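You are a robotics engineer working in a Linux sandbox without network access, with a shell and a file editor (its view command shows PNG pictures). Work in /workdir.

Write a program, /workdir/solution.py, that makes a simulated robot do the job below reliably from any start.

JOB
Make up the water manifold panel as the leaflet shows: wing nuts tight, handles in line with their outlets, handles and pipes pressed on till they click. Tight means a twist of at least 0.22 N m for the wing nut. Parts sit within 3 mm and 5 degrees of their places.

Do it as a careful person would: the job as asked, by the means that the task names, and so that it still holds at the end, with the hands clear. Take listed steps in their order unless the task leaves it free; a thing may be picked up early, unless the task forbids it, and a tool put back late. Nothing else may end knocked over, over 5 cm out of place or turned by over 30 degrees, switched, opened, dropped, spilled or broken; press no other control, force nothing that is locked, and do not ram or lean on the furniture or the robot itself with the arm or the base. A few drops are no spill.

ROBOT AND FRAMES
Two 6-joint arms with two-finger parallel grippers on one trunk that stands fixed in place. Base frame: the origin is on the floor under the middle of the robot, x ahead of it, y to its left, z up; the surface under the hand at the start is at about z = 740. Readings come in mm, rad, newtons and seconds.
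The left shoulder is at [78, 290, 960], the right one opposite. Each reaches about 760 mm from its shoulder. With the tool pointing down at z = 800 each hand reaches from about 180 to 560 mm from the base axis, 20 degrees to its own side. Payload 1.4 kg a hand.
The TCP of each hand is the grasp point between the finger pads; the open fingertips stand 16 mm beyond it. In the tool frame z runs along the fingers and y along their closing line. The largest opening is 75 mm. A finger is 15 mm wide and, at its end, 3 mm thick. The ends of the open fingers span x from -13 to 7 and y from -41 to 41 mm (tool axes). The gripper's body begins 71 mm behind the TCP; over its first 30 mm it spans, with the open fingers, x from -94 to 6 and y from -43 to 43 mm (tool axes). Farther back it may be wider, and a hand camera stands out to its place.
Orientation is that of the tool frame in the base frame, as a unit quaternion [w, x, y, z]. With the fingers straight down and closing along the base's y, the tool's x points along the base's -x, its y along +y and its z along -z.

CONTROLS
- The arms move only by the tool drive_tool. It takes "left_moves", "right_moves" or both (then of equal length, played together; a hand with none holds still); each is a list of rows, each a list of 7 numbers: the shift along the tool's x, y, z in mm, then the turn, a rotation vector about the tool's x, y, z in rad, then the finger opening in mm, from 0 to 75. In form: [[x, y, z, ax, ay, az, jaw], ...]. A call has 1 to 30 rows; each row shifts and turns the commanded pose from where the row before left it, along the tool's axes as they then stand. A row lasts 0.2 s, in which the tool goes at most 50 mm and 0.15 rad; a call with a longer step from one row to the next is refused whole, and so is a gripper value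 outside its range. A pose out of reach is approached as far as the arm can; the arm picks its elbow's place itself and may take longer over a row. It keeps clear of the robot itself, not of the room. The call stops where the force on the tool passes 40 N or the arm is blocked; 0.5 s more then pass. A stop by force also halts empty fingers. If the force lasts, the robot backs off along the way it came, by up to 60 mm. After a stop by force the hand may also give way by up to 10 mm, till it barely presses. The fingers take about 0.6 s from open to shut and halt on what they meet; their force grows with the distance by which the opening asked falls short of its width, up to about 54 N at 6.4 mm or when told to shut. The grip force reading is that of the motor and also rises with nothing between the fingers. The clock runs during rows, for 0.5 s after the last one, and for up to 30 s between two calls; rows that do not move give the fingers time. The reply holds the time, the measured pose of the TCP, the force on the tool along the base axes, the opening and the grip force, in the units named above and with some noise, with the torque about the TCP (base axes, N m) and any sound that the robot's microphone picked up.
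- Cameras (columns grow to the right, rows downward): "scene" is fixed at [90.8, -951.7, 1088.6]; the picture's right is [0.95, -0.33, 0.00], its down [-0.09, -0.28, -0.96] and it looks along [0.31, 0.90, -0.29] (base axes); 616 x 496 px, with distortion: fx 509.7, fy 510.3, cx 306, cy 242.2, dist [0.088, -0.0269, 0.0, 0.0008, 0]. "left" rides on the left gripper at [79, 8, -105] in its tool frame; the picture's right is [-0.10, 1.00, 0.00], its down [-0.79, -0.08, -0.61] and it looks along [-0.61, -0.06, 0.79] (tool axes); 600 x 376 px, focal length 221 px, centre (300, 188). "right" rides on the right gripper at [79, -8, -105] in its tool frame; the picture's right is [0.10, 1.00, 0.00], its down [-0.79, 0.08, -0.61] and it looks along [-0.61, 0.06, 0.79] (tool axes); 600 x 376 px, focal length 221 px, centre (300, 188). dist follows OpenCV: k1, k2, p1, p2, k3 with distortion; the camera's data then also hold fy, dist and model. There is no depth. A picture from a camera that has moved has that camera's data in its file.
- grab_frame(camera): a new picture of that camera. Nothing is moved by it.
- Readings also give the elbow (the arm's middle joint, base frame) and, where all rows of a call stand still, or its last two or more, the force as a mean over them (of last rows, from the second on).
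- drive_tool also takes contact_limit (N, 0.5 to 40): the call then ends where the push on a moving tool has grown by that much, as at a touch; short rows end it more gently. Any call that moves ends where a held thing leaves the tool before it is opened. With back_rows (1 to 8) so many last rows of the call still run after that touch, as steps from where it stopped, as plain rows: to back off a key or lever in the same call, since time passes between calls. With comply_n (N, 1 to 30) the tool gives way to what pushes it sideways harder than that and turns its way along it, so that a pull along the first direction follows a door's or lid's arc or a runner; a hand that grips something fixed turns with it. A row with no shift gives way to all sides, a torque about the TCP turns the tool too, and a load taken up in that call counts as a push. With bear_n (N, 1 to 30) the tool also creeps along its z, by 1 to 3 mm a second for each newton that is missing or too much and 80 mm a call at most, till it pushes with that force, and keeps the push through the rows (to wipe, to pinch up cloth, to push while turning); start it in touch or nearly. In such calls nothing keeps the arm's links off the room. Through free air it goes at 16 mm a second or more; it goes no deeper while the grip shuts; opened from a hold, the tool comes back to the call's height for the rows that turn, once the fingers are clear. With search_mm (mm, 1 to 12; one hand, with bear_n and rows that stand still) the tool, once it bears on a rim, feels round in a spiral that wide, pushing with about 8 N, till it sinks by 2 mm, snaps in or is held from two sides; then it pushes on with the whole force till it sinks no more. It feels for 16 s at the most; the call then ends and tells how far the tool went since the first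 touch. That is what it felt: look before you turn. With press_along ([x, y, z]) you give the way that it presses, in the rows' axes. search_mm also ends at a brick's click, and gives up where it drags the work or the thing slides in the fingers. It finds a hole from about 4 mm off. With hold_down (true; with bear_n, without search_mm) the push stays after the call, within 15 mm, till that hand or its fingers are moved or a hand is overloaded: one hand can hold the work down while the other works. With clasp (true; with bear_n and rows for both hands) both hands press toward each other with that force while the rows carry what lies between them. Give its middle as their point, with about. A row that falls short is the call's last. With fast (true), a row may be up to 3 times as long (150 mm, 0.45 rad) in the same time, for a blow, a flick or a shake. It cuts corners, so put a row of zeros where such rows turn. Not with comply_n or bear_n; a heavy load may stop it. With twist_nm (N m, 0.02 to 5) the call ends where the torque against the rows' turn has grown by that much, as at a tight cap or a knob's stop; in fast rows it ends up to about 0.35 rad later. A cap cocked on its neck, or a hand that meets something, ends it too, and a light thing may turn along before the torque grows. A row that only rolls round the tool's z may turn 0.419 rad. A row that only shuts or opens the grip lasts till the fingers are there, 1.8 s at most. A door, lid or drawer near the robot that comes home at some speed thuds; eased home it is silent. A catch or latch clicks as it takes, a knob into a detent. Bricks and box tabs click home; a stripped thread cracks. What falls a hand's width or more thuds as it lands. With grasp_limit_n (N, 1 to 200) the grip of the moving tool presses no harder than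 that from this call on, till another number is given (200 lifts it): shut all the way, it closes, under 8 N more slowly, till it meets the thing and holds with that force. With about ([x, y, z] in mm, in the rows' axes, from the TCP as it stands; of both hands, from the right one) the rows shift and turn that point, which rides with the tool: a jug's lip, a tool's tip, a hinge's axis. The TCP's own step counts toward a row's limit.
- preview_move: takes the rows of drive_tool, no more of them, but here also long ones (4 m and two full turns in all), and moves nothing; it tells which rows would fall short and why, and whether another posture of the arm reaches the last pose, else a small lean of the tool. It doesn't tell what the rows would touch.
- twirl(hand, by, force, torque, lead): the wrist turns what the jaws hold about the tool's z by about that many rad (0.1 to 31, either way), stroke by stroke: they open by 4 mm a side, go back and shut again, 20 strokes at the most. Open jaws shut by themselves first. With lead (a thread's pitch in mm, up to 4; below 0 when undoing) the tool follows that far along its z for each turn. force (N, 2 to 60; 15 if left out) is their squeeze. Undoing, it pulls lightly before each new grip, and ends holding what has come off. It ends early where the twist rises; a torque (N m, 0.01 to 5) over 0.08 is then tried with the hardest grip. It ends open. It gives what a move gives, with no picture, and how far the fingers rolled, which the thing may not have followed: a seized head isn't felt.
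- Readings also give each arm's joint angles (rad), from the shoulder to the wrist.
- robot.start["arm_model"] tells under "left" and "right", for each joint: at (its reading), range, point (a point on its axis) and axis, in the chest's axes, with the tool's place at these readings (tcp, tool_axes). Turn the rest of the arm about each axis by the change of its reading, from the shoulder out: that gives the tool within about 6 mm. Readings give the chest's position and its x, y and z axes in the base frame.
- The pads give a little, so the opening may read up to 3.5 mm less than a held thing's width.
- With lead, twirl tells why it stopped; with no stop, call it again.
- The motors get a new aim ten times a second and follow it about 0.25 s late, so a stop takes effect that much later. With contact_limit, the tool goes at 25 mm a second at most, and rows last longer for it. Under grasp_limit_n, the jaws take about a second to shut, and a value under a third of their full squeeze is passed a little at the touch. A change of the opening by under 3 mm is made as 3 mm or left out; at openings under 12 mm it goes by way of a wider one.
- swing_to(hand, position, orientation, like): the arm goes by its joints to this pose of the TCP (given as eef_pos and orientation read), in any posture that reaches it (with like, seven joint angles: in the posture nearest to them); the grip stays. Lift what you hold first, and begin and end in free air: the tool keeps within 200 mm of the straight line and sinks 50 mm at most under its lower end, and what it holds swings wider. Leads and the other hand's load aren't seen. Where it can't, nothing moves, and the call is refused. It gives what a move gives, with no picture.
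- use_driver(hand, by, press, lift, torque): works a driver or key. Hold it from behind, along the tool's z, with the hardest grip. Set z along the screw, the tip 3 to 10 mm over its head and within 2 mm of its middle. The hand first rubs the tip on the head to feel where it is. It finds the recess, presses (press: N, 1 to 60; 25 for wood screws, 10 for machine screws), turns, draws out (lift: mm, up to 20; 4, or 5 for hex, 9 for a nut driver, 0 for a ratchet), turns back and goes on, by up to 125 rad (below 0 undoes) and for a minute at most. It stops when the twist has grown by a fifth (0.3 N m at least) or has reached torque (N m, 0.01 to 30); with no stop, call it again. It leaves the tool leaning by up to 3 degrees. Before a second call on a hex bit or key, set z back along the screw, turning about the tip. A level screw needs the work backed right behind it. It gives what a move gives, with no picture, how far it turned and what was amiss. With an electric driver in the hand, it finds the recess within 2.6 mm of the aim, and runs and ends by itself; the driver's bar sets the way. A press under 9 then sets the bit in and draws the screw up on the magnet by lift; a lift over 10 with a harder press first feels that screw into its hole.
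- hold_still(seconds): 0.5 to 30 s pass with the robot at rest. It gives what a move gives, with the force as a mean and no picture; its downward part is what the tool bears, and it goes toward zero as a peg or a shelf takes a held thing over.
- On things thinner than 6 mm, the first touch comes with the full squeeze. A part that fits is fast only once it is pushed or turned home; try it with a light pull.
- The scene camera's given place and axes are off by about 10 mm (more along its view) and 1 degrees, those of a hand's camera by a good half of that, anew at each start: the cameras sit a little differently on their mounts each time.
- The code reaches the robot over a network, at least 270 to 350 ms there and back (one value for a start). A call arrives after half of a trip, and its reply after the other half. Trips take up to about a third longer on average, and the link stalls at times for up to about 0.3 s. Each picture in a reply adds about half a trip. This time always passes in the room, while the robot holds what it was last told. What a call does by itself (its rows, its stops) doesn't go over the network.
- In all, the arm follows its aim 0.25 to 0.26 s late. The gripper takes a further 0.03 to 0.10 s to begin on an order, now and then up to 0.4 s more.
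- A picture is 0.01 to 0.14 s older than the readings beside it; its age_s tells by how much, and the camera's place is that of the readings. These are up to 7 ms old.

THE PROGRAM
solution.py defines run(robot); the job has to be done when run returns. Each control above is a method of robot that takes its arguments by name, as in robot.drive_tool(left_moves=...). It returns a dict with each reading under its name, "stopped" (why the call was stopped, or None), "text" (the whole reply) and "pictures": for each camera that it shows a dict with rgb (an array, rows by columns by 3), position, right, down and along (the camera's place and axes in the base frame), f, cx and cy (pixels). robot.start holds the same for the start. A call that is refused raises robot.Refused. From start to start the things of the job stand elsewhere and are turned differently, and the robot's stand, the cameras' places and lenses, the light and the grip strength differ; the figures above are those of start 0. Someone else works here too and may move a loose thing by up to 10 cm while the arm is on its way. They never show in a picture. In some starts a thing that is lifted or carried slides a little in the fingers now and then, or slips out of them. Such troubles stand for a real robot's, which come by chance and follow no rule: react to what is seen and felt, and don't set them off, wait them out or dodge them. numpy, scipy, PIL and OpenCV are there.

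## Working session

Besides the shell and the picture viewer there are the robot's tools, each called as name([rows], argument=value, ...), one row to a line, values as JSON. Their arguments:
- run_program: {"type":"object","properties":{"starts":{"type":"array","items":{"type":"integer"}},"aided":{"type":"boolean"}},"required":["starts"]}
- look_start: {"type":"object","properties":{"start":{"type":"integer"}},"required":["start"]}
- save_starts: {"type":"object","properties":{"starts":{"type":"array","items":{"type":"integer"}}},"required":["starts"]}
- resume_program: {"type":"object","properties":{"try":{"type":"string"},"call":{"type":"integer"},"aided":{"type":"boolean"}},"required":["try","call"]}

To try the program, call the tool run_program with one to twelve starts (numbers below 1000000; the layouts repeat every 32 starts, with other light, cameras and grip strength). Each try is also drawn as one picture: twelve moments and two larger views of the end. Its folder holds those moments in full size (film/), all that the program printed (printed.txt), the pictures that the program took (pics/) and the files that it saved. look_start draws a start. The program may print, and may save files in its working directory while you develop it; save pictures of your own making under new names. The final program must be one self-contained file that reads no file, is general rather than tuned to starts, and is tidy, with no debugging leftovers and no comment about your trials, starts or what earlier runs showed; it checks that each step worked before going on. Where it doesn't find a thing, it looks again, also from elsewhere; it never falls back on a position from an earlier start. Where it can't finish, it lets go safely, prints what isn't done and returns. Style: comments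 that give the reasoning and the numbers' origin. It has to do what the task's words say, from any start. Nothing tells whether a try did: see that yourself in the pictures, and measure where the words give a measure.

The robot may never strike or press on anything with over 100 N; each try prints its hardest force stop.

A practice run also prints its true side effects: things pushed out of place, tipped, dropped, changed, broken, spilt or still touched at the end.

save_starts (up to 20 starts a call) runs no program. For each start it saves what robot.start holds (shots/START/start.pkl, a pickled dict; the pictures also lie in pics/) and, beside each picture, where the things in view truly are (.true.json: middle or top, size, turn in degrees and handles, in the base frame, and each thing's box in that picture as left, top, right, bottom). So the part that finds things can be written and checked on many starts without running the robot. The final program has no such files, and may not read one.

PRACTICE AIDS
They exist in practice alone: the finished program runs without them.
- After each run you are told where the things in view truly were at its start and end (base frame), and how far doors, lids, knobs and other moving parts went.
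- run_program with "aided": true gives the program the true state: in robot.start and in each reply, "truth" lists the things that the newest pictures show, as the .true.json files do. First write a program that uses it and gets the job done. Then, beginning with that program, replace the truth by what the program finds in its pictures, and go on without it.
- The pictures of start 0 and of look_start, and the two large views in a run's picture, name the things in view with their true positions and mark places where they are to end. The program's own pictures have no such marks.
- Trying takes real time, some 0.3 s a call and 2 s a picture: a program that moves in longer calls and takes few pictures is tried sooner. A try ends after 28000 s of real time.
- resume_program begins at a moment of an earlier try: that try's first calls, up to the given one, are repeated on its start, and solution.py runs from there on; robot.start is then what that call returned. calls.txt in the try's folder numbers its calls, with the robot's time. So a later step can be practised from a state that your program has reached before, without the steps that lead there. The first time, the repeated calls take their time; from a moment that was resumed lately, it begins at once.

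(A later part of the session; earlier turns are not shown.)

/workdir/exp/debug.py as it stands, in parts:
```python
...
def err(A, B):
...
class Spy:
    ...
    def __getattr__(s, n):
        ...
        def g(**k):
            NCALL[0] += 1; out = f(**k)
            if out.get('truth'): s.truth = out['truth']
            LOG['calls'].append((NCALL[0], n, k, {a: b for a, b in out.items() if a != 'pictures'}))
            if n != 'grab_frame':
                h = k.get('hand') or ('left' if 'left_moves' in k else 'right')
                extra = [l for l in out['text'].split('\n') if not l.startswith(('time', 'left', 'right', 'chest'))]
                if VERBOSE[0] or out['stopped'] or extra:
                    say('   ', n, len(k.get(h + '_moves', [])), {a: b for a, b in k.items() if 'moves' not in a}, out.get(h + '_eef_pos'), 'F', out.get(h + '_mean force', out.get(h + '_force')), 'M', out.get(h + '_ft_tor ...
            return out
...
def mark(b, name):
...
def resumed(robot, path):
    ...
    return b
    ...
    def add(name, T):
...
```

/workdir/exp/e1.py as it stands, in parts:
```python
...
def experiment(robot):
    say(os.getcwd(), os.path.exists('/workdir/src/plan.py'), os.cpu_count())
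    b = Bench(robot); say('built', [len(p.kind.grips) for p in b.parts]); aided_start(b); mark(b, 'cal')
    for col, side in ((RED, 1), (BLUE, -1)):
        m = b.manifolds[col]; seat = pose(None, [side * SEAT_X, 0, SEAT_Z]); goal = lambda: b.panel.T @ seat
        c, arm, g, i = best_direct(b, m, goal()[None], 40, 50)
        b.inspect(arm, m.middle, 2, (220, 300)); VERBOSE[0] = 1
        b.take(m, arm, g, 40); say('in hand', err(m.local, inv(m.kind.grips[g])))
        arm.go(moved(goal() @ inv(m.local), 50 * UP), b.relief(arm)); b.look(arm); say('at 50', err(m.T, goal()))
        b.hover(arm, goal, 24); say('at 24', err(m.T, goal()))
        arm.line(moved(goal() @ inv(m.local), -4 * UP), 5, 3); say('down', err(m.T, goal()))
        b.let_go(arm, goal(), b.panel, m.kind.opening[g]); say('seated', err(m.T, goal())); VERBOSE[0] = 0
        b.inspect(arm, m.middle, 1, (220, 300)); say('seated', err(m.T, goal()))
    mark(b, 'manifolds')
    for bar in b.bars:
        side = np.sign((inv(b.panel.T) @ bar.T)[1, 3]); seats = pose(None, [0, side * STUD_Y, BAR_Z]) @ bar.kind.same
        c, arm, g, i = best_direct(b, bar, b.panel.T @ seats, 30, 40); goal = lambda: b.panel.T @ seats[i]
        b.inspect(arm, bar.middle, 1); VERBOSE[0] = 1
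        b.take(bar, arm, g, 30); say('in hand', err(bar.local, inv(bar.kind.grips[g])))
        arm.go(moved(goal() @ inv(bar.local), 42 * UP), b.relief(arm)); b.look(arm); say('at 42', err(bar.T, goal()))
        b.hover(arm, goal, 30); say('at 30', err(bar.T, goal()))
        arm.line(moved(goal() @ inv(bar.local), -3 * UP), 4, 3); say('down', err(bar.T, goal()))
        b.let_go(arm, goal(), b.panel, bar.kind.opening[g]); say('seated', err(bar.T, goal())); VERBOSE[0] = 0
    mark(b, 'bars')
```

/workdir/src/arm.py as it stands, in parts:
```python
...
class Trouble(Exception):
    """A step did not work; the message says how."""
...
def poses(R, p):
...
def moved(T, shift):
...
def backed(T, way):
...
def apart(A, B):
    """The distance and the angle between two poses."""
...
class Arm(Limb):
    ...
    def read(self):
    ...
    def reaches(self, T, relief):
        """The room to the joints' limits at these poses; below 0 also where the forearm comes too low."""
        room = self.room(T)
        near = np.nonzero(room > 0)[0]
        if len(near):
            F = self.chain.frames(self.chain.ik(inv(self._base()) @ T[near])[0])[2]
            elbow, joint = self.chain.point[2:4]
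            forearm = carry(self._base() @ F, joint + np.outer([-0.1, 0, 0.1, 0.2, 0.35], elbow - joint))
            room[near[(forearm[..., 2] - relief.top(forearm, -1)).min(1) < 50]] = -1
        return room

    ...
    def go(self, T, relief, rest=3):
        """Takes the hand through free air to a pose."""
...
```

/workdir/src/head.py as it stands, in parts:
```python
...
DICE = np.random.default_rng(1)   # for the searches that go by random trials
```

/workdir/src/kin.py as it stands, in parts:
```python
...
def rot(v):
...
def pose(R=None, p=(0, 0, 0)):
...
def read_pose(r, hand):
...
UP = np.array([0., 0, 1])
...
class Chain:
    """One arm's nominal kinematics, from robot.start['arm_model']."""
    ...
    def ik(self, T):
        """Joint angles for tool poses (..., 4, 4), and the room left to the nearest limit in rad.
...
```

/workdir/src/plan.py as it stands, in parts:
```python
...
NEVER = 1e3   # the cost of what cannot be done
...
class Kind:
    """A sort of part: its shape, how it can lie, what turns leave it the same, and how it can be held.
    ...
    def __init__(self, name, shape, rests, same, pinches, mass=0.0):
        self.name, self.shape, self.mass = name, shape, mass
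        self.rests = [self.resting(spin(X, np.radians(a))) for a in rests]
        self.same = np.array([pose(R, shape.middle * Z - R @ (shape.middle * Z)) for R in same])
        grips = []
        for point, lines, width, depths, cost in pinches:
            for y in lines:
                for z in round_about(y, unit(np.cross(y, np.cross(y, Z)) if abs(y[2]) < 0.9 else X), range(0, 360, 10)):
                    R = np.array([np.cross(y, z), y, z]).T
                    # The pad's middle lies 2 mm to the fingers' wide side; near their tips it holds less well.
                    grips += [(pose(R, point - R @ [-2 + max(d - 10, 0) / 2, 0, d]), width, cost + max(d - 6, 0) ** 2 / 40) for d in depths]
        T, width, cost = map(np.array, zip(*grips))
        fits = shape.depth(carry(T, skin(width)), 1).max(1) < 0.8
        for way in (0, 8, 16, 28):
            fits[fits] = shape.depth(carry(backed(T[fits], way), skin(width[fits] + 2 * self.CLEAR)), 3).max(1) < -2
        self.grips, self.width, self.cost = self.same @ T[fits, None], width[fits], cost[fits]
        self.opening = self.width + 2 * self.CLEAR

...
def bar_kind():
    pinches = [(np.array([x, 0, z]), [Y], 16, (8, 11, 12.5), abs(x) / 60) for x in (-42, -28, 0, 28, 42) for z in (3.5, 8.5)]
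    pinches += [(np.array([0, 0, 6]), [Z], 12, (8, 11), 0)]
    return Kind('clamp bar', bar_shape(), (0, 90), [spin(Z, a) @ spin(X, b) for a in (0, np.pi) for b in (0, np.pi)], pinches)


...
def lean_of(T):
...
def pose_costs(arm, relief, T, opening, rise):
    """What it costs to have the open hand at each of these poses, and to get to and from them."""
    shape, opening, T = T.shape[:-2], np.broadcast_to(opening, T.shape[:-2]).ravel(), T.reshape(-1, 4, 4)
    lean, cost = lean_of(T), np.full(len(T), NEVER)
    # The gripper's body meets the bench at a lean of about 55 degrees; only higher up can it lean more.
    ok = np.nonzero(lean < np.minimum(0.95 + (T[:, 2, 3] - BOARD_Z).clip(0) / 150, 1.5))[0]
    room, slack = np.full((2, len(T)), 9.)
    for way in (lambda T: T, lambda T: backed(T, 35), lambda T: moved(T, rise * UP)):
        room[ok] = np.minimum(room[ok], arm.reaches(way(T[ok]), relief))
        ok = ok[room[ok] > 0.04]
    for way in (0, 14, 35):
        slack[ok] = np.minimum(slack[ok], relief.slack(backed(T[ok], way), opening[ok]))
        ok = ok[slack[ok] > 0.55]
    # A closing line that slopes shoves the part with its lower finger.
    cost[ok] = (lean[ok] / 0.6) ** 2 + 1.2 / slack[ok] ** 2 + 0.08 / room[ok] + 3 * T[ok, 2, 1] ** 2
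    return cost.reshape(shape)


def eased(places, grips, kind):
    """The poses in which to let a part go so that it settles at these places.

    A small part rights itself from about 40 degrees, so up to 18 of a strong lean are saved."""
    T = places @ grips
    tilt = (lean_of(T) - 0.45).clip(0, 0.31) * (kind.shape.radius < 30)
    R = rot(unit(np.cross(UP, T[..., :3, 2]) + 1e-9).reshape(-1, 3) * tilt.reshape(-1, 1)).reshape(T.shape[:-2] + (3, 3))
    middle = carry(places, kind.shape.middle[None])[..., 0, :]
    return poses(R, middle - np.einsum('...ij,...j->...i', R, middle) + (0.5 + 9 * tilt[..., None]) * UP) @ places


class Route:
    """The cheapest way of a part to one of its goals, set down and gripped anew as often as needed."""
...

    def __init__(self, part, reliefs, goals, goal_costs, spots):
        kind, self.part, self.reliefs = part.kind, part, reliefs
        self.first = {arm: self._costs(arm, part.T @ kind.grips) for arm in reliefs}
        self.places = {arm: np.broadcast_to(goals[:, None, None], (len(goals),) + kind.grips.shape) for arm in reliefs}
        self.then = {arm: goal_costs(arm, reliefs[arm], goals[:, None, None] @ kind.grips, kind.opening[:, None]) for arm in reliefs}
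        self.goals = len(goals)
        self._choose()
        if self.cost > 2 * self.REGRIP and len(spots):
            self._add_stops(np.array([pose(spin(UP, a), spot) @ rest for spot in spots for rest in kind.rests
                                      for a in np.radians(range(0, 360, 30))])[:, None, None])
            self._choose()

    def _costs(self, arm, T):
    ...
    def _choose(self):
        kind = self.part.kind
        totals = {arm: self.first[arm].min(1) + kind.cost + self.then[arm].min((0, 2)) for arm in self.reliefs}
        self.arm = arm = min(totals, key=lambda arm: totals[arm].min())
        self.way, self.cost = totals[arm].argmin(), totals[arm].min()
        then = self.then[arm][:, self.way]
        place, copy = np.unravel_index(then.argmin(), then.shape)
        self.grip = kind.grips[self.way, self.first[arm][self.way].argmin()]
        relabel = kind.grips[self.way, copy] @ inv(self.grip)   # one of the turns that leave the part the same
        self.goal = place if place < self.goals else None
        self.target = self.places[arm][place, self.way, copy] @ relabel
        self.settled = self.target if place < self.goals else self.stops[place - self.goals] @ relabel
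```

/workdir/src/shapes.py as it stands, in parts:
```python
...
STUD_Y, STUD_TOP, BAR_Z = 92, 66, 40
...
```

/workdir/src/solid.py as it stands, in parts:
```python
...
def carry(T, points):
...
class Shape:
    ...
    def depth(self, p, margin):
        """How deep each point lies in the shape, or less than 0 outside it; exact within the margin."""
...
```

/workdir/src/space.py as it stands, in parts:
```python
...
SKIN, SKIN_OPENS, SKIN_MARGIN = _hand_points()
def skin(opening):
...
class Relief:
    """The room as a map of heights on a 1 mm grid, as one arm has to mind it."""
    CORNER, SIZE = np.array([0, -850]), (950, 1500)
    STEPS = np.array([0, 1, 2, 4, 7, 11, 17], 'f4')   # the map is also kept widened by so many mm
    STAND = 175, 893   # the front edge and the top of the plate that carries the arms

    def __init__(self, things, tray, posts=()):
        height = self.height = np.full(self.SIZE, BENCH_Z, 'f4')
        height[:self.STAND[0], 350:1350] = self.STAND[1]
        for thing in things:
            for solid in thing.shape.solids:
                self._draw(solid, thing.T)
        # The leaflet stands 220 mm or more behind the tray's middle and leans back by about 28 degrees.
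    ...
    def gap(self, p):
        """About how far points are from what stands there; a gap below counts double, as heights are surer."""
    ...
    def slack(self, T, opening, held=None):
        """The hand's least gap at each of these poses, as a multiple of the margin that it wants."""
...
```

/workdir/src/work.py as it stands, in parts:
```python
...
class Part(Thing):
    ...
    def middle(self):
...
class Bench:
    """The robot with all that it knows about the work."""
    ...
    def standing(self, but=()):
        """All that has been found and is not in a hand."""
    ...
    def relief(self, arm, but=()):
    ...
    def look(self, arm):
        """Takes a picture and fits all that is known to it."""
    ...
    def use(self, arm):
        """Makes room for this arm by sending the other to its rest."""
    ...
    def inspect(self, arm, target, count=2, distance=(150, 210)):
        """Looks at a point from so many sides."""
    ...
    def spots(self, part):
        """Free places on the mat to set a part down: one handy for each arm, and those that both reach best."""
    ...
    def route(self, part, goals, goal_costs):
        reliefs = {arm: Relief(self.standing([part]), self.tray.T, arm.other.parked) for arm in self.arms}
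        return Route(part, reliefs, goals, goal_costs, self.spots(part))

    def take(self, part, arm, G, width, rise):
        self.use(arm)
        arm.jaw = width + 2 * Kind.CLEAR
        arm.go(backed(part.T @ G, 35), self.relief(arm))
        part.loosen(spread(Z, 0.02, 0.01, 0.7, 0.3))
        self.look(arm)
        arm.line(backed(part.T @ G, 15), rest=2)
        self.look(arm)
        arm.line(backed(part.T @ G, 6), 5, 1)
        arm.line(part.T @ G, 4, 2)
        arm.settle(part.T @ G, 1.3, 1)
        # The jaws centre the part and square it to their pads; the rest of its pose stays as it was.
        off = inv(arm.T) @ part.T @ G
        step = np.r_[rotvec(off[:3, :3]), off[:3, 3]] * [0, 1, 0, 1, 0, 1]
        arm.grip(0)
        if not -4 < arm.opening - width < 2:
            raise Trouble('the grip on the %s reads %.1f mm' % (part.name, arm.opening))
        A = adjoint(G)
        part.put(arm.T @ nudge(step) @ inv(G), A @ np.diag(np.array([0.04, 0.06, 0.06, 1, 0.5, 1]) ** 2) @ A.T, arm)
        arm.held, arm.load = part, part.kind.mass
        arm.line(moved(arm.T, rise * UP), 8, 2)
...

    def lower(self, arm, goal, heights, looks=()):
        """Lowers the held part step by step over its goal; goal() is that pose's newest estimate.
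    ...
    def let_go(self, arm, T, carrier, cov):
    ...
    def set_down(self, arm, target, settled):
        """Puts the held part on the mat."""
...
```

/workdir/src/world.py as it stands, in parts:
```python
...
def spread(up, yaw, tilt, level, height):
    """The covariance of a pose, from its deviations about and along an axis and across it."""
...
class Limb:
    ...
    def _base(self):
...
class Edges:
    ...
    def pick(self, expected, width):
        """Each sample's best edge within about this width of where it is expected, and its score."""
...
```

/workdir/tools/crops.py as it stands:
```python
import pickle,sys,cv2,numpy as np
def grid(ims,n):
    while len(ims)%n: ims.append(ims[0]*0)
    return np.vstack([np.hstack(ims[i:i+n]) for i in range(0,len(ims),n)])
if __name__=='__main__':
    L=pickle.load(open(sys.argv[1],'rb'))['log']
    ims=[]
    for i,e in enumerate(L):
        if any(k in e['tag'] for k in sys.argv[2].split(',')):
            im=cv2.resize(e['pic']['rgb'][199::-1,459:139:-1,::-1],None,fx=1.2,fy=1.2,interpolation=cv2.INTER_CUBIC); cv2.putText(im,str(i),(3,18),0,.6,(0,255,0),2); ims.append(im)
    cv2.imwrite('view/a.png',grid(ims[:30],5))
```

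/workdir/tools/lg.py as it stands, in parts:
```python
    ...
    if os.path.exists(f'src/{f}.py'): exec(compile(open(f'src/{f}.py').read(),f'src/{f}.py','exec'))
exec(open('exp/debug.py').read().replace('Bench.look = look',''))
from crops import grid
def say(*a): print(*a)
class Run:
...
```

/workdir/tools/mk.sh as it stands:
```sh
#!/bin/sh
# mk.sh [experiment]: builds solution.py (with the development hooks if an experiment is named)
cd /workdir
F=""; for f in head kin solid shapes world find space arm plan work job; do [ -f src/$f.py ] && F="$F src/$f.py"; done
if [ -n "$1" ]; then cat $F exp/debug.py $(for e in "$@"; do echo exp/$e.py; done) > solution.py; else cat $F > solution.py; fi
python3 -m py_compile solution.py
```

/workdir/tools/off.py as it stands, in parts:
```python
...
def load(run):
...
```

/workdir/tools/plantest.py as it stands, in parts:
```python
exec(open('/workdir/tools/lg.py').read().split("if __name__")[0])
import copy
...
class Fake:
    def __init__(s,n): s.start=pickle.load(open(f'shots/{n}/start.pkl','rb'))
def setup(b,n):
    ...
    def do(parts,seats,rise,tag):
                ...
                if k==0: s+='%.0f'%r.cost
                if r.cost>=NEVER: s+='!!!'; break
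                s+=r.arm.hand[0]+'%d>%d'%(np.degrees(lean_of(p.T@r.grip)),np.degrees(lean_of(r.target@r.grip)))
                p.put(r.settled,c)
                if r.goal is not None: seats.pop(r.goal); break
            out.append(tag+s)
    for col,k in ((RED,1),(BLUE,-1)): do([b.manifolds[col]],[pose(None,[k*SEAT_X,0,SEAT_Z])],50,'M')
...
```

```bash
cd /workdir && python3 - <<'EOF'
s=open('src/space.py').read()
s=s.replace("STAND = 175, 893   # the front edge and the top of the plate that carries the arms","STAND = 165, 862   # the front edge and the top of the plate that carries the arms, by preview_move")
open('src/space.py','w').write(s)
s=open('src/arm.py').read()
s=s.replace('''        """The room to the joints' limits at these poses; below 0 also where the forearm comes too low."""
        room = self.room(T)
''','''        """The room to the joints' limits at these poses; below 0 also where the forearm comes too low,
        or where the fingers' roots, which the robot reckons as wide open, come near its stand."""
        room = self.room(T)
        roots = carry(inv(self._base()) @ T, np.array([(x, y, -62) for x in (-92, 6) for y in (-68, 68)]))
        room[(roots[..., ::2] < np.add(relief.STAND, 5)).all(2).any(1)] = -1
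''')
open('src/arm.py','w').write(s)
s=open('src/plan.py').read()
s=s.replace('''        ok = ok[slack[ok] > 0.55]
''','''        cost[ok] = NEVER + 0.55 - slack[ok]   # tells a search how near it has come
        ok = ok[slack[ok] > 0.55]
''').replace("lean, cost = lean_of(T), np.full(len(T), NEVER)","lean, cost = lean_of(T), np.full(len(T), 2 * NEVER)")
s=s.replace('''def eased(''','''def picks(arm, relief, part):
    """For each way to hold the part: the cost, the pose and the opening of the best pick where it lies.

    In a tight place the hand may stand somewhat askew or aside, as the shutting jaws square the part."""
    kind = part.kind
    way, copy = np.nonzero(arm.room(part.T @ kind.grips) > -0.3)
    way, copy = (index[lean_of(part.T @ kind.grips[way, copy]) < 1.6] for index in (way, copy))
    small = min(25 / kind.shape.radius, 1)
    usual = np.array([0.22, 0.07, 0.3 * small, 4, 3, 3, 4])   # turns, shifts and the gap beside each finger
    off, tried = np.zeros((len(way), 7)), []
    for turn in range(4):
        pinch = pose(None, [-2, 0, 10])
        T = part.T @ kind.grips[way, copy] @ pinch @ poses(rot(off[:, :3]), off[:, 3:6]) @ inv(pinch)
        opening = np.minimum(kind.width[way] + 2 * (kind.CLEAR + off[:, 6]), 75)
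        cost = pose_costs(arm, relief, T, opening, 30) + ((off / usual) ** 2).sum(1)
        tried.append((way, cost, T, opening))
        if not len(way) or cost.min() < 2 and not turn:
            break
        parents = np.repeat(np.argsort(cost)[:250], 14)
        way, copy = way[parents], copy[parents]
        off = (off[parents] + DICE.normal(size=(len(way), 7)) * usual * 0.7 ** (turn + 1)).clip(-1.8 * usual, 1.8 * usual)
        off[:, 5] = np.maximum(off[:, 5], np.minimum(kind.depth[way] - 13, 0))   # the pads must still cover it
    way, cost, T, opening = map(np.concatenate, zip(*tried))
    best = [(2 * NEVER, None, None)] * len(kind.grips)
    for i in np.argsort(-cost):
        best[way[i]] = cost[i], T[i], opening[i]
    return best


def eased(''')
s=s.replace("width, cost + max(d - 6, 0) ** 2 / 40) for d in depths]","width, d, cost + max(d - 6, 0) ** 2 / 40) for d in depths]").replace("T, width, cost = map(np.array, zip(*grips))","T, width, depth, cost = map(np.array, zip(*grips))")
s=s.replace("self.grips, self.width, self.cost = self.same @ T[fits, None], width[fits], cost[fits]","self.grips, self.width, self.depth, self.cost = self.same @ T[fits, None], width[fits], depth[fits], cost[fits]")
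s=s.replace("def __init__(self, part, reliefs, goals, goal_costs, spots):","def __init__(self, part, picks, reliefs, goals, goal_costs, spots):")
s=s.replace("        self.first = {arm: self._costs(arm, part.T @ kind.grips) for arm in reliefs}\n","        self.picks = picks\n")
s=s.replace("totals = {arm: self.first[arm].min(1) + kind.cost + self.then[arm].min((0, 2)) for arm in self.reliefs}","totals = {arm: [pick[0] for pick in self.picks[arm]] + kind.cost + self.then[arm].min((0, 2)) for arm in self.reliefs}")
s=s.replace('''        self.grip = kind.grips[self.way, self.first[arm][self.way].argmin()]
        relabel = kind.grips[self.way, copy] @ inv(self.grip)   # one of the turns that leave the part the same
''','''        if self.cost >= NEVER:
            return
        _, T, self.opening = self.picks[arm][self.way]
        self.pick = inv(self.part.T) @ T
        self.grip = min(kind.grips[self.way], key=lambda G: np.dot(apart(G, self.pick), (1, 100)))
        relabel = kind.grips[self.way, copy] @ inv(self.grip)   # one of the turns that leave the part the same
''')
s=s.replace("for x in (-42, -28, 0, 28, 42) for z","for x in (-45, -36, -26, 0, 26, 36, 45) for z")
open('src/plan.py','w').write(s)
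s=open('src/work.py').read()
s=s.replace("        return Route(part, reliefs, goals, goal_costs, self.spots(part))","        options = {arm: picks(arm, Relief(self.standing(), self.tray.T, arm.other.parked), part) for arm in self.arms}\n        return Route(part, options, reliefs, goals, goal_costs, self.spots(part))")
open('src/work.py','w').write(s)
s=open('tools/plantest.py').read()
s=s.replace("if r.cost>=NEVER: s+='!!!'; break","if r.cost>=NEVER: s+='!!!%s'%p.middle.round(); break").replace("lean_of(p.T@r.grip)","lean_of(p.T@r.pick)")
s=s.replace("            out.append(tag+s)","            if len(sys.argv)<3 or float(s.split('!')[0].split('l')[0].split('r')[0])>float(sys.argv[2]): out.append(tag+s)")
open('tools/plantest.py','w').write(s)
EOF
(OMP_NUM_THREADS=1 timeout 560 python3 tools/plantest.py 'range(0,16)' 12 > /tmp/p1.txt 2>&1 &  OMP_NUM_THREADS=1 timeout 560 python3 tools/plantest.py 'range(16,32)' 12 > /tmp/p2.txt 2>&1; wait); cat /tmp/p1.txt /tmp/p2.txt
```

```text
built 5.433265209197998 [(352, 1), (1494, 4), (180, 2), (288, 2), (288, 2), (288, 2), (70, 48), (70, 48), (70, 48)]
0 [ 440. -133.] 37s H21r9>9r29>45r27>59 H17l15>52r0>0
1 [ 499. -229.] 36s H16r7>7r27>42r19>19
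2 [ 379. -256.] 18s N1014!!![ 218. -296.  761.] H1003!!![ 218. -224.  763.]
3 [ 393. -240.] 27s N13r8>10r29>59 H1003!!![ 232. -264.  763.]
4 [ 484. -126.] 24s H16r32>10
5 [ 509. -185.] 23s H13r0>3l17>70
6 [ 391. -104.] 33s N13l0>0l29>59 H14r12>13l27>59 H1015!!![ 201. -131.  748.]
7 [ 451. -210.] 30s H14r10>10l27>59 H13r11>10l27>59 H13l9>3l27>59
8 [547. -95.] 34s H25r0>0r29>45l27>42r40>40
9 [ 504. -108.] 22s H15l30>25l26>59
10 [ 436. -122.] 30s 
11 [ 489. -181.] 35s H14l1>3l17>70
12 [ 509. -264.] 31s H16r9>10l27>42r19>20
13 [ 538. -225.] 28s 
15 [ 543. -153.] 23s H1005!!![ 550. -515.  763.]
built 6.740980863571167 [(352, 1), (1494, 4), (180, 2), (288, 2), (288, 2), (288, 2), (70, 48), (70, 48), (70, 48)]
16 [391. -97.] 21s H1017!!![209. -40. 748.]
17 [ 449. -202.] 14s 
18 [ 440. -190.] 31s H1007!!![ 614. -134.  758.]
19 [443. -30.] 28s N13r10>10r29>59 H13r11>10r27>59
20 [492. -67.] 25s H14r2>3r27>59
21 [440. -90.] 24s N14r11>10r20>70 H13l10>10l27>59
22 [ 488. -103.] 24s N14l0>0l20>70
23 [548. -95.] 21s 
24 [ 540. -190.] 21s H17r10>10r36>32r30>30
25 [ 489. -111.] 26s 
26 [447. -68.] 31s 
27 [490. -90.] 21s 
28 [540. -90.] 19s 
29 [484. -45.] 35s H21r0>0r30>45l17>70 H19l50>32l36>32l10>10
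30 [ 495. -100.] 30s H17r18>20l26>59 H15r9>10r27>59
31 [ 446. -269.] 27s H18r16>10l17>70
```

```bash
cd /workdir && cat > /tmp/dbg.py <<'EOF'
exec(open('/workdir/tools/plantest.py').read().split("\nif __name__=='__main__':\n  b=None")[0])
b=Bench(Fake(0))
for n,xy in ((2,(218,-296)),(2,(218,-224)),(3,(232,-264)),(6,(201,-131)),(15,(550,-515)),(16,(209,-40)),(18,(614,-134))):
    setup(b,n); p=min([p for p in b.parts if p.local is not None],key=lambda p:np.linalg.norm(p.middle[:2]-xy))
    print(n,p.name,p.middle.round(),p.T[:3,2],'in tray',(inv(b.tray.T)@p.T)[:3,3].round(),p.T[:3,0])
    for arm in b.arms:
        rel=Relief(b.standing(),b.tray.T,arm.other.parked); c,T,o=min(picks(arm,rel,p),key=lambda x:x[0])
        if T is not None:
            g=np.array([rel.gap(carry(backed(T,w),skin(o)))/SKIN_MARGIN for w in (0,14,35)]).min(0); j=g.argmin()
            print('   ',arm.hand,round(c,1),'z',T[:3,2],'y',T[:3,1],round(o),g[j].round(2),SKIN[j],carry(T,skin(o))[j].round())
EOF
OMP_NUM_THREADS=1 python3 /tmp/dbg.py
```

```text
2 wing nut [ 218. -296.  761.] [-0.87 -0.5   0.  ] in tray [-151.  -37.    7.] [ 0.5  -0.87  0.  ]
    left 1011.7 z [-0.39 -0.51 -0.77] y [-0.66  0.73 -0.15] 52 -8.22 [-92.  31. -61.] [ 262. -181.  754.]
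    right 0.5 z [-0.  0. -1.] y [-0.5   0.87  0.  ] 48 1.94 [  -5.    0. -135.] [ 218. -296.  908.]
2 red handle [ 218. -224.  763.] [0. 0. 1.] in tray [-160.   30.    0.] [-0.33  0.95  0.  ]
    left 6.8 z [-0.46 -0.38 -0.8 ] y [ 0.54 -0.83  0.08] 47 0.84 [-78.14 -31.   -61.  ] [ 169. -181.  864.]
    right 0.5 z [ 0.  0. -1.] y [-0.33  0.95  0.  ] 50 1.94 [  -5.    0. -135.] [ 221. -223.  909.]
3 blue handle [ 232. -264.  763.] [0. 0. 1.] in tray [-161.  -25.    0.] [-0.66  0.75  0.  ]
    left 6.7 z [-0.42 -0.52 -0.75] y [ 0.7  -0.7   0.09] 44 0.56 [ 109.  -15. -116.] [ 340. -133.  785.]
    right 0.5 z [ 0.  0. -1.] y [0.75 0.66 0.  ] 26 1.94 [  -5.    0. -135.] [ 235. -267.  911.]
6 blue handle [ 201. -131.  748.] [-0.12 -0.99  0.05] in tray [-189.  -11.   -6.] [ 0.99 -0.12  0.  ]
    left 0.9 z [-0.18 -0.03 -0.98] y [ 0.12  0.99 -0.05] 27 1.36 [-5.22 -0.18  2.  ] [ 204. -144.  756.]
    right 0.9 z [-0.18 -0.03 -0.98] y [ 0.12  0.99 -0.05] 27 1.36 [-5.22 -0.18  2.  ] [ 204. -144.  756.]
15 red handle [ 550. -515.  763.] [0. 0. 1.] in tray [  40. -369.    0.] [-1.   -0.03  0.  ]
    left 2000.0 z [ 0.  0. -1.] y [ 0.03 -1.    0.  ] 26 -37.0 [ 5.5 -0.4 15.5] [ 557. -501.  756.]
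    right 4.8 z [ 0.17  0.03 -0.98] y [0.98 0.03 0.17] 52 0.81 [ 5.9  -0.18  2.  ] [ 523. -513.  771.]
16 blue handle [209. -40. 748.] [-0.78  0.63  0.05] in tray [-176.   49.   -6.] [-0.63 -0.78  0.  ]
    left 2.7 z [-0.12  0.14 -0.98] y [0.41 0.91 0.08] 49 1.7 [-13.02   0.14   6.  ] [228. -22. 755.]
    right 3.4 z [-0.12  0.18 -0.98] y [0.33 0.93 0.13] 46 1.12 [-4.37  0.1  10.  ] [220. -21. 753.]
18 blue handle [ 614. -134.  758.] [0.   0.68 0.73] in tray [174.  49.  -3.] [-1.  0.  0.]
    left 1007.6 z [ 0.53 -0.61 -0.58] y [ 0.19  0.76 -0.62] 27 -1.6 [ 92.  15. -99.] [487. -70. 766.]
    right 7.2 z [ 0.17  0.69 -0.71] y [-0.98  0.16 -0.08] 48 1.03 [ 92.  15. -99.] [ 575. -269.  776.]
```

```bash
cd /workdir && python3 - <<'EOF'
s=open('src/work.py').read()
s=s.replace('''    def take(self, part, arm, G, width, rise):
        self.use(arm)
        arm.jaw = width + 2 * Kind.CLEAR
''','''    def take(self, route, rise=30):
        part, arm, G = route.part, route.arm, route.pick
        width = part.kind.width[route.way]
        self.use(arm)
        arm.jaw = route.opening
''').replace('''        off = inv(arm.T) @ part.T @ G
''','''        G = route.grip
        off = inv(arm.T) @ part.T @ G
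''')
s+='''
    def bring(self, part, goals, goal_costs):
        """Gets the part into a hand that can put it at one of the goals, and returns that last stage."""
        for _ in range(6):
            route = self.route(part, self.panel.T @ goals, goal_costs)
            if route.cost >= NEVER:
                raise Trouble('I find no way to grip and fit the %s' % part.name)
            self.take(route)
            if route.goal is not None:
                return route
            self.set_down(route.arm, route.target, route.settled)
        raise Trouble('the %s does not stay as I set it down' % part.name)
'''
open('src/work.py','w').write(s)
s=open('exp/debug.py').read()
s+='''
_route = Bench.route
def route_(s, part, *a, **k):
    r = _route(s, part, *a, **k)
    if r.cost < NEVER: say('ROUTE', part.name, part.middle.round(), round(r.cost, 1), r.arm.hand, 'w', part.kind.width[r.way], 'lean', np.degrees([lean_of(part.T @ r.pick), lean_of(r.target @ r.grip)]).round(), 'goal', r.goal, r.settled[:3, 3].round())
    else: say('ROUTE none', part.name, part.middle.round(), r.cost)
    return r
Bench.route = route_
def truth(b, word, near):
    c = [t for t in b.robot.truth or [] if word in t['name']]
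    if not c: return None
    t = min(c, key=lambda t: np.linalg.norm(np.array(t['centre']) - near)); return t['centre'], t['yaw'], t['tilt']
'''
open('exp/debug.py','w').write(s)
s=open('tools/lg.py').read().replace(".replace('Bench.look = look','')",".replace('Bench.look = look','').replace('Bench.route = route_','')")
open('tools/lg.py','w').write(s)
EOF
cat > exp/e4.py <<'EOF'
def costs(rise, most=9):
    return lambda arm, rel, T, o: pose_costs(arm, rel, T, o, rise) + NEVER * (lean_of(T) > most)
def over(b, r, height):
    seat = inv(b.panel.T) @ r.target; goal = lambda: b.panel.T @ seat; arm = r.arm
    arm.go(moved(goal() @ inv(arm.held.local), height * UP), b.relief(arm)); b.look(arm); say('over', err(r.part.T, goal()))
    return arm, goal
def experiment(robot):
    b = resumed(robot, '/workdir/runs/007_start0/mark_manifolds.pkl')
    seats = [pose(None, [0, s * STUD_Y, BAR_Z]) for s in (1, -1)]
    for bar in b.bars:
        r = b.bring(bar, np.array(seats), costs(40)); seats.pop(r.goal); arm, goal = over(b, r, 48)
        for h in (37, 30, 22, 3):
            b.lower(arm, goal, [h], [37]); say('at', h, err(bar.T, goal()), arm.reply[arm.hand + '_force'])
        b.let_go(arm, goal(), b.panel, spread(Z, .04, .02, 1.2, 1)); say('seated', err(bar.T, goal()), truth(b, 'bar', bar.middle))
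    mark(b, 'bars')
    nut = b.nuts[0]; b.inspect(b.arms[1], nut.middle, 2)
    r = b.bring(nut, np.array([pose(rot(UP * a), [0, -STUD_Y, STUD_TOP]) for a in np.radians(range(0, 180, 30))]),
                lambda arm, rel, T, o: costs(15, .1)(arm, rel, T, o) + NEVER * (o < 40) + NEVER * (arm.chain.ik(T)[0][..., 5] * arm.chain.sense[5] > -1.2))
    arm, goal = over(b, r, 20)
    for h in (10, 4):
        b.lower(arm, goal, [h], [10, 4]); say('at', h, err(nut.T, goal()), arm.q)
    mark(b, 'nut')
EOF
tools/mk.sh e4; sed -n 77,81p runs/007_start0/calls.txt | cut -c1-150
```

```text
77 197.6 s grab_frame
78 202.1 s drive_tool
79 202.5 s grab_frame
80 210.6 s drive_tool
81 214.6 s drive_tool
```

resume_program(try="007_start0", call=79, aided=true)

```text
start 0: the program ran to its end; ended at 376 s after 77 calls; force stops 0; side effects: manifold nut hot is still touched; picture: runs/012_start0/film.png
truly, at the start (base frame, mm): manifold panel middle [440.0, -133.0, 796.0], turned -90.0 degrees; hot manifold middle [482.0, -356.0, 779.0], turned -180.0 degrees; clamp bar middle [379.0, -464.0, 760.0], turned 0.0 degrees; cold manifold middle [480.0, 89.0, 779.0], turned 0.0 degrees; clamp bar middle [377.0, 196.0, 760.0], turned 0.0 degrees; wing nut middle [326.0, -352.0, 761.0], turned 35.0 degrees; red valve handle middle [288.0, -493.0, 763.0], turned -154.0 degrees; red pipe stub middle [566.0, -478.0, 799.0], turned -90.0 degrees; red valve handle middle [236.0, -397.0, 749.0], turned 44.0 degrees; red pipe stub middle [506.0, -478.0, 799.0], turned -90.0 degrees; red valve handle middle [331.0, -436.0, 763.0], turned 102.0 degrees; red pipe stub middle [446.0, -478.0, 799.0], turned -90.0 degrees; wing nut middle [328.0, 210.0, 761.0],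 turned 30.0 degrees; blue valve handle middle [265.0, -8.0, 748.0], turned 0.0 degrees; blue pipe stub middle [564.0, 212.0, 799.0], turned -90.0 degrees; blue valve handle middle [264.0, 206.0, 748.0], turned 44.0 degrees
truly, at the end (base frame, mm): manifold panel middle [440.0, -133.0, 796.0], turned -90.0 degrees; hot manifold middle [505.0, -126.0, 803.0], turned -90.0 degrees; clamp bar middle [439.0, -41.0, 820.0], turned 91.0 degrees; cold manifold middle [374.0, -127.0, 803.0], turned 90.0 degrees; clamp bar middle [440.0, -226.0, 818.0], turned -90.0 degrees; wing nut middle [442.0, -224.0, 851.0], turned 179.0 degrees; red valve handle middle [288.0, -493.0, 763.0], turned -154.0 degrees; red pipe stub middle [566.0, -478.0, 799.0], turned -90.0 degrees; red valve handle middle [236.0, -397.0, 749.0], turned 44.0 degrees; red pipe stub middle [506.0, -478.0, 799.0], turned -90.0 degrees; red valve handle middle [331.0, -436.0, 763.0], turned 102.0 degrees; red pipe stub middle [446.0, -478.0, 799.0], turned -90.0 degrees; wing nut middle [328.0, 210.0, 761.0], turned 30.0 degrees; blue valve handle middle [265.0, -8.0, 748.0], turned 0.0 degrees; blue pipe stub middle [564.0, 212.0, 799.0], turned -90.0 degrees; blue valve handle middle [264.0, 206.0, 748.0], turned 1.0 degrees
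calls 156 secs 322
```

```bash
cd /workdir && cut -c1-200 runs/012_start0/trace.txt; tail -3 runs/012_start0/calls.txt
```

```text
[79 143s] ROUTE clamp bar [ 372. -471.  760.] 2.0 right w 16 lean [0. 0.] goal 0 [442. -49. 812.]
[82 153s] look 0 r 
[84 155s] look 1 r 
[90 169s] look 2 r fin 0.52 clabar 0.83
[92 178s] look 3 r pan 0.88 fin 0.59 clabar 0.66
[92 178s] over [-2.6  0.2 51.6 -0.6 -0.5 -0.2]
[94 183s] look 4 r pan 0.86 clabar 0.51
[94 183s] at 37 [-2.1 -1.9 33.1 -0.4  0.3 -0.1] [-0.9, 0.1, 0.5]
[95 186s] at 30 [ 0.7  0.2 28.9 -0.1  0.  -0. ] [-8.1, -5.3, -1.1]
[96 188s] at 22 [-0.2 -1.2 19.6  0.2  0.1  0.4] [0.7, 1.3, 0.4]
[97 193s] at 3 [-0.2 -1.4  3.8 -0.1 -0.1  0.3] [-5.6, -4.3, 8.8]
[100 200s] look 5 r pan 0.74
[100 200s] seated [ 1.1  0.6  0.8 -0.2  0.4  0.6] ([439.0, -41.0, 820.0], 91.0, 7)
[100 201s] ROUTE clamp bar [383. 191. 760.] 3.1 right w 16 lean [20. 20.] goal 0 [ 438. -233.  812.]
[102 206s] look 6 r bluhan 0.39
[104 208s] look 7 r bluhan 0.42
[109 217s] look 8 r bluhan 0.44 clabar 0.84
[111 225s] look 9 r pan 0.84 clabar 0.92
[111 225s] over [-6.8  3.6 45.3  0.7  1.3  0.8]
[113 229s] look 10 r pan 0.86 clabar 0.89
[113 229s] at 37 [-3.3 -1.2 35.4  0.3  0.1 -0.5] [0.8, -0.2, 0.8]
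[114 232s] at 30 [-0.6  0.9 30.5  0.3 -0.  -0.1] [0.1, -0.7, 0.6]
[115 234s] at 22 [-0.7 -1.5 18.6  0.1 -0.  -0.4] [0.0, 0.5, 1.8]
[116 239s] at 3 [-1.1  0.5  0.7  0.   0.3  0.1] [1.5, -0.1, 0.9]
[119 243s] look 11 r pan 0.89 clabar 0.58
[119 243s] seated [-0.5 -0.1  0.1  0.  -0.4 -0.2] ([440.0, -226.0, 818.0], -90.0, 0)
[119 243s] MARK bars
[121 248s] look 12 r pan 0.87 hotman 0.58
[123 252s] look 13 r pan 0.74 bluhan 0.37
[123 256s] ROUTE wing nut [ 321. -357.  761.] 9.8 right w 37.6 lean [20. 52.] goal None [334.  51. 754.]
[125 262s] look 14 r pan 0.82 hotman 0.41 colman 0.55
[127 264s] look 15 r pan 0.80 hotman 0.43 colman 0.52
[133 272s] look 16 r pan 0.79 hotman 0.57 colman 0.48 winnut 0.90
[135 280s] look 17 r pan 0.73 bluhan 0.50 bluhan 0.35 winnut 0.77
[140 288s] look 18 r pan 0.68 colman 0.56 winnut 0.36 bluhan 0.35 bluhan 0.32
[140 289s] ROUTE wing nut [332.  50. 764.] 1.4 right w 37.6 lean [2. 0.] goal 0 [ 438. -233.  838.]
[142 294s] look 19 r pan 0.79 colman 0.53 clabar 0.58 bluhan 0.40 bluhan 0.41
[144 296s] look 20 r pan 0.79 colman 0.52 bluhan 0.41
[150 306s] look 21 r pan 0.72 colman 0.54 clabar 0.59 bluhan 0.42 winnut 0.81
[152 312s] look 22 r pan 0.87 winnut 0.71
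[152 312s] over [-4.6 -0.7 20.1 -0.   0.6 -0.2]
[154 317s] look 23 r pan 0.89 winnut 0.70
[154 317s] at 10 [-1.5 -0.5  8.   0.1 -0.2 -0.2] [ 0.23  0.5   1.62  0.97  1.41 -1.3 ]
[156 322s] look 24 r pan 0.90 winnut 0.70
[156 322s] at 4 [ 2.3  0.6  3.8 -0.1 -0.5 -0.2] [ 0.23  0.52  1.62  0.96  1.42 -1.3 ]
[156 322s] MARK nut
154 372.2 s grab_frame
155 375.1 s drive_tool
156 375.5 s grab_frame
```

```bash
cd /workdir && cat > tools/leads.py <<'EOF'
exec(open('/workdir/tools/lg.py').read().split("if __name__")[0])
def replay(name, aim0=None):
    r=Run(name); ch={h:Chain(r.start,h) for h in ('left','right')}; aim={h:read_pose(r.start,h) for h in ch}
    if aim0: 
        s=pickle.load(open(aim0,'rb')); aim={'left':s['m'][0]['aim'],'right':s['m'][3]['aim']}
    prev={h:None for h in ch}; out=[]
    for n,f,k,o in r.L['calls']:
        if f!='drive_tool': continue
        h='left' if 'left_moves' in k else 'right'; a0=ch[h].ik(aim[h])[0]
        for row in k[h+'_moves']: aim[h]=aim[h]@pose(rot(row[3:6]),row[:3])
        q=ch[h].ik(read_pose(o,h))[0]; a=ch[h].ik(aim[h])[0]
        if prev[h] is not None: out.append((n,h,len(k[h+'_moves']),a-a0,q-prev[h],a-q,q))
        prev[h]=q
    return out
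if __name__=='__main__':
    for n,h,rows,da,dq,lead,q in replay(*sys.argv[1:]):
        f=lambda v:' '.join('%4.0f'%x for x in (v*1000).clip(-999,999))
        if n>101: print(n,'%2d'%rows,'daim',f(da),'| dq',f(dq),'| lead',f(lead))
EOF
OMP_NUM_THREADS=1 python3 tools/leads.py 012 runs/007_start0/mark_manifolds.pkl; python3 tools/lg.py 012 '[5,24]' 'z=3,crop=(200,60,400,230),n=2'
```

```text
103  5 daim   14   66  -45  -26   -9    1 | dq   14   60  -34  -27   -6   -1 | lead   -1   47  -56   11  -10    0
105  3 daim    4   34  -34   -0    0   16 | dq    2   33  -25   -9   -2    1 | lead    0   49  -66   20   -8   15
106  4 daim    3   24  -28    4    1    4 | dq    5   19  -17   -8    2    1 | lead   -2   54  -77   32   -9   18
107  3 daim    0    0    0    0    0    0 | dq   -0    2   -4    3   -2    3 | lead   -2   52  -73   29   -7   15
108  8 daim   -3  -50  -72   97   -0   -1 | dq   -1  -38  -79  103   -1   -2 | lead   -3   40  -66   22   -7   17
110 20 daim -698 -999  999 -436  304  833 | dq -707 -978  999 -389  282  824 | lead    7    9    5  -25   16   25
112  5 daim   -4   26   27  -59   19   11 | dq   -4   13   34  -63   17   11 | lead    7   22   -2  -22   17   26
114  4 daim    6   20    0  -22    3  -18 | dq    3   19    1  -22    1   -3 | lead    9   23   -3  -22   20   10
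115  5 daim   -2   18   31  -33    3   -4 | dq   -4   21   27  -48    3   -1 | lead   11   20    1   -7   20    7
116  6 daim    4   37   37  -73    0   -3 | dq    5   42   28  -63   -1   -3 | lead   10   15   11  -17   22    7
117  3 daim    0    0    0    0    0    0 | dq   -0   -1    4   -1    1   -2 | lead   10   16    7  -16   21    9
118  7 daim   10 -120  -23  140    3   33 | dq   10 -111  -26  134    4   11 | lead   10    7   10  -10   19   31
120 11 daim -118   97  116   23  157 -381 | dq -115   86  123   15  162 -361 | lead    8   18    3   -2   14   11
122 14 daim -119  -60   29  -51 -285 -936 | dq -120  -52   23  -32 -272 -938 | lead    9   11    9  -20    0   13
124 24 daim -435  468 -460  490 -156  999 | dq -426  476 -472  483 -149  999 | lead   -0    3   20  -13   -7   23
126  5 daim   14   36   47  -78  -11   22 | dq   13   30   48  -62   -8   18 | lead    1    9   19  -29  -10   27
128  3 daim    8   20   -4  -30   16    8 | dq    6   21    1  -32    1    7 | lead    4    8   15  -26    5   28
129  5 daim    4    6   30  -22    4    6 | dq    4    4   30  -25   -1    8 | lead    4   11   16  -24    9   26
130  3 daim   -4    1  -18   16    5   -2 | dq   -4    3  -18    3    2   -1 | lead    3    9   16  -10   12   24
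131  3 daim    0    0    0    0    0    0 | dq    1   -0   -0    0    2   -2 | lead    3    9   16  -11   10   26
132  7 daim    0  -90  -17   94    0    0 | dq   -2  -73  -26   95   -0    3 | lead    4   -8   24  -11   10   23
134 30 daim  999 -149  483 -999  -19 -662 | dq  999 -183  526 -999   -9 -642 | lead   -0   27  -20  -11   -1    3
136  6 daim  -10   73    8  -75  -20  -22 | dq  -13   73    1  -65  -25  -22 | lead    3   27  -13  -21    4    2
137  4 daim    0   34   -1  -35    1   -2 | dq    4   34    2  -41    3   -1 | lead   -0   27  -17  -14    2    1
138  3 daim    0    0    0    0    0    0 | dq   -1   -0   -1    1   -1   -0 | lead    0   27  -16  -16    3    1
139  7 daim  -22 -154  122   39  -18  -13 | dq  -23 -149  125    9  -15  -13 | lead    2   21  -19   14    0    1
141 15 daim  110  551 -999  999  235   -4 | dq  113  536 -999  999  230   -9 | lead   -2   36  -40   16    5    6
143  5 daim    4   42   26  -62   11   -9 | dq    2   33   38  -63    9   -7 | lead   -1   44  -52   17    6    4
145  3 daim   -3   16    2  -31    4    3 | dq   -2   21   -5  -25    8   -0 | lead   -2   38  -45   11    3    6
146  5 daim   -0    4   23  -17  -24    1 | dq   -0    2   24  -21  -13   -0 | lead   -2   41  -46   15   -8    8
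147  3 daim   -0    3  -13   16   14    1 | dq    2    1   -6    4    4    2 | lead   -4   42  -53   27    1    7
148  3 daim    0    0    0    0    0    0 | dq   -0    3   -5    1    1   -0 | lead   -4   39  -47   26    0    8
149  7 daim   -1  -63  -44   85    0   -1 | dq    0  -46  -55   95    2    0 | lead   -5   22  -36   16   -2    6
151 17 daim -699 -493  576  -96 -147 -999 | dq -711 -488  545  -67 -146 -999 | lead    7   17   -5  -13   -2   15
153  5 daim    0   19   29  -50    2   -2 | dq   -1   13   32  -57    0    0 | lead    8   23   -7   -6   -0   12
155  4 daim    1   14   -5  -18    1   -3 | dq    3   17   -7  -13    1   -0 | lead    7   20   -5  -12    0   10
```

View /workdir/view/a.png

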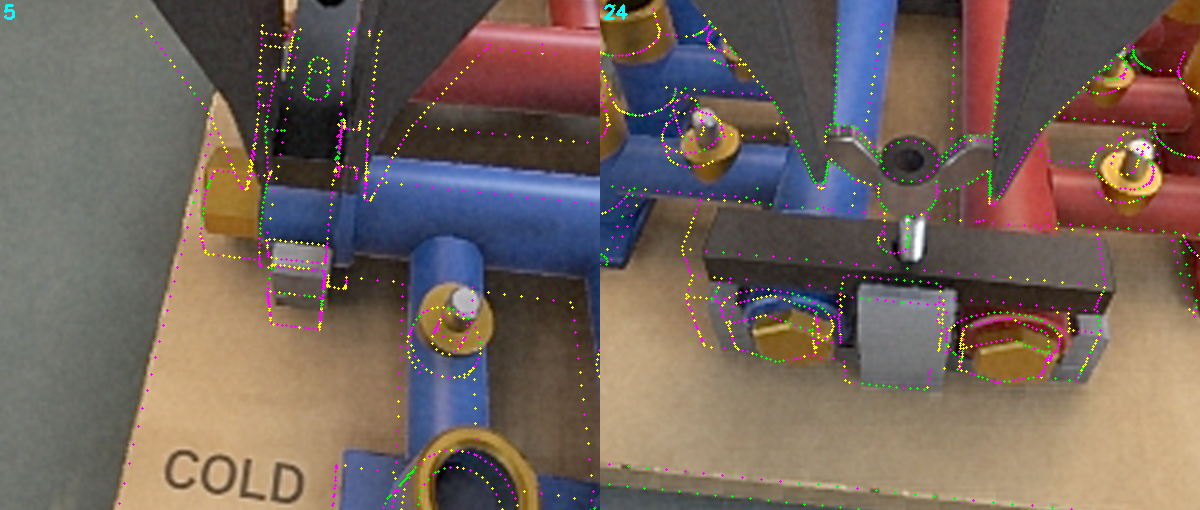

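```bash
cd /workdir && ls runs/012_start0/pics/*.png | head -5; ls runs/012_start0/pics/*.png | wc -l; sed -i 's/if n>101: print/if eval(os.environ.get("C","1")): print/' tools/leads.py; C='n<104' OMP_NUM_THREADS=1 python3 tools/leads.py 012 runs/007_start0/mark_manifolds.pkl;  C='n in range(18,50) or n>100' OMP_NUM_THREADS=1 python3 tools/leads.py 007 | cut -c1-7,78-
```

```text
runs/012_start0/pics/103_left.png
runs/012_start0/pics/107_right.png
runs/012_start0/pics/109_right.png
runs/012_start0/pics/116_right.png
runs/012_start0/pics/118_right.png
26
83  5 daim   -3   49   34  -89    0   19 | dq    2   49   34  -84    2   23 | lead    0    5   13  -18   10   22
85  3 daim   -3   22   -1  -30    0  -24 | dq   -6   20   -2  -34   -1   -5 | lead    3    7   14  -15   11    3
86  5 daim   10   16   13  -19    8    3 | dq   10   16    8  -15    3    0 | lead    3    6   18  -19   16    5
87  4 daim   -5  -12  -10    2   -0    2 | dq   -5   -3   -7    0   -1   -1 | lead    4   -3   16  -18   17    8
88  3 daim    0    0    0    0    0    0 | dq   -0   -0    0   -0   -0   -3 | lead    4   -3   16  -18   17   11
89  6 daim    5  -72  -33  116   -0    1 | dq    4  -70  -28  101    1    1 | lead    5   -5   10   -2   15   11
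91 23 daim  999  328 -860  584  -64 -529 | dq  999  293 -830  581  -42 -516 | lead   -3   30  -19    0   -7   -1
93  5 daim   -9   19   38  -50  -13  -12 | dq  -10   15   47  -55   -8   -8 | lead   -2   34  -28    5  -12   -5
95  4 daim   -0    6    2  -25   -3   -2 | dq   -0   12   -4  -14   -3   -2 | lead   -2   27  -22   -5  -13   -5
96  4 daim    0    1   39  -28   -1   -1 | dq   -3   -1   40  -40   -3  -11 | lead    1   30  -23    7  -10    5
97  6 daim    4   21   43  -61   24   21 | dq    2   16   35  -51    4    4 | lead    4   35  -15   -3    9   23
98  3 daim    0    0    0    0    0    0 | dq    1   -2   -4    5   -2   -1 | lead    3   37  -11   -7   11   25
99  8 daim   -7  -47 -107  142    0  -29 | dq   -1  -28 -105  137   10   -1 | lead   -2   17  -13   -2    2   -3
101 20 daim  337  267 -256 -334 -184 -999 | dq  336  243 -224 -347 -174 -999 | lead   -1   41  -45   10   -8   -2
103  5 daim   14   66  -45  -26   -9    1 | dq   14   60  -34  -27   -6   -1 | lead   -1   47  -56   11  -10    0
18 21 d lead    1    3   -3   -2   14  -10
20 13 d lead   -1   -5   13  -22   12  -14
22 16 d lead   -3   -1    1   -1  -11  -13
24 28 d lead   -2   -7    5  -10   -0   13
26  4 d lead   -1    4   -2   -3    9   13
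27  3 d lead   -0    1    0    4   11   11
28  3 d lead   -3   -1    1    6    7    7
30  5 d lead   -2    8   -6    1    3   -2
31  3 d lead   -1    5   -7    1    1  -12
32  3 d lead   -2    2   -1   -1   -2  -12
33  3 d lead   -2    4   -3    0   -2  -10
34  8 d lead   -1   -5  -14   10   -2  -11
36 20 d lead    1   -2    0    3   -6   -7
38  8 d lead    1    2    1   -7  -10   -5
39  3 d lead    1    3   -6   -3  -10   -4
41  3 d lead    3   -0   -1    1   -7    1
42  3 d lead   -0    0   -3    7   -7    3
43  3 d lead   -1    0   -8    9   -7    4
44  9 d lead   -1    6    0   -4   -6    5
45  3 d lead   -0    6   -4   -1   -3    6
46  6 d lead    2   -0  -12   11   -2    8
48 11 d lead    0   -1  -10    9   -5  -11
101  3 | lead    0    0  -10   18   -4   -3
102 12 | lead   -1   25   -3  -10   -5   -0
103  3 | lead    0   17   -7   10   -6   -2
104  6 | lead    1   -1  -13   12   -5   -1
```

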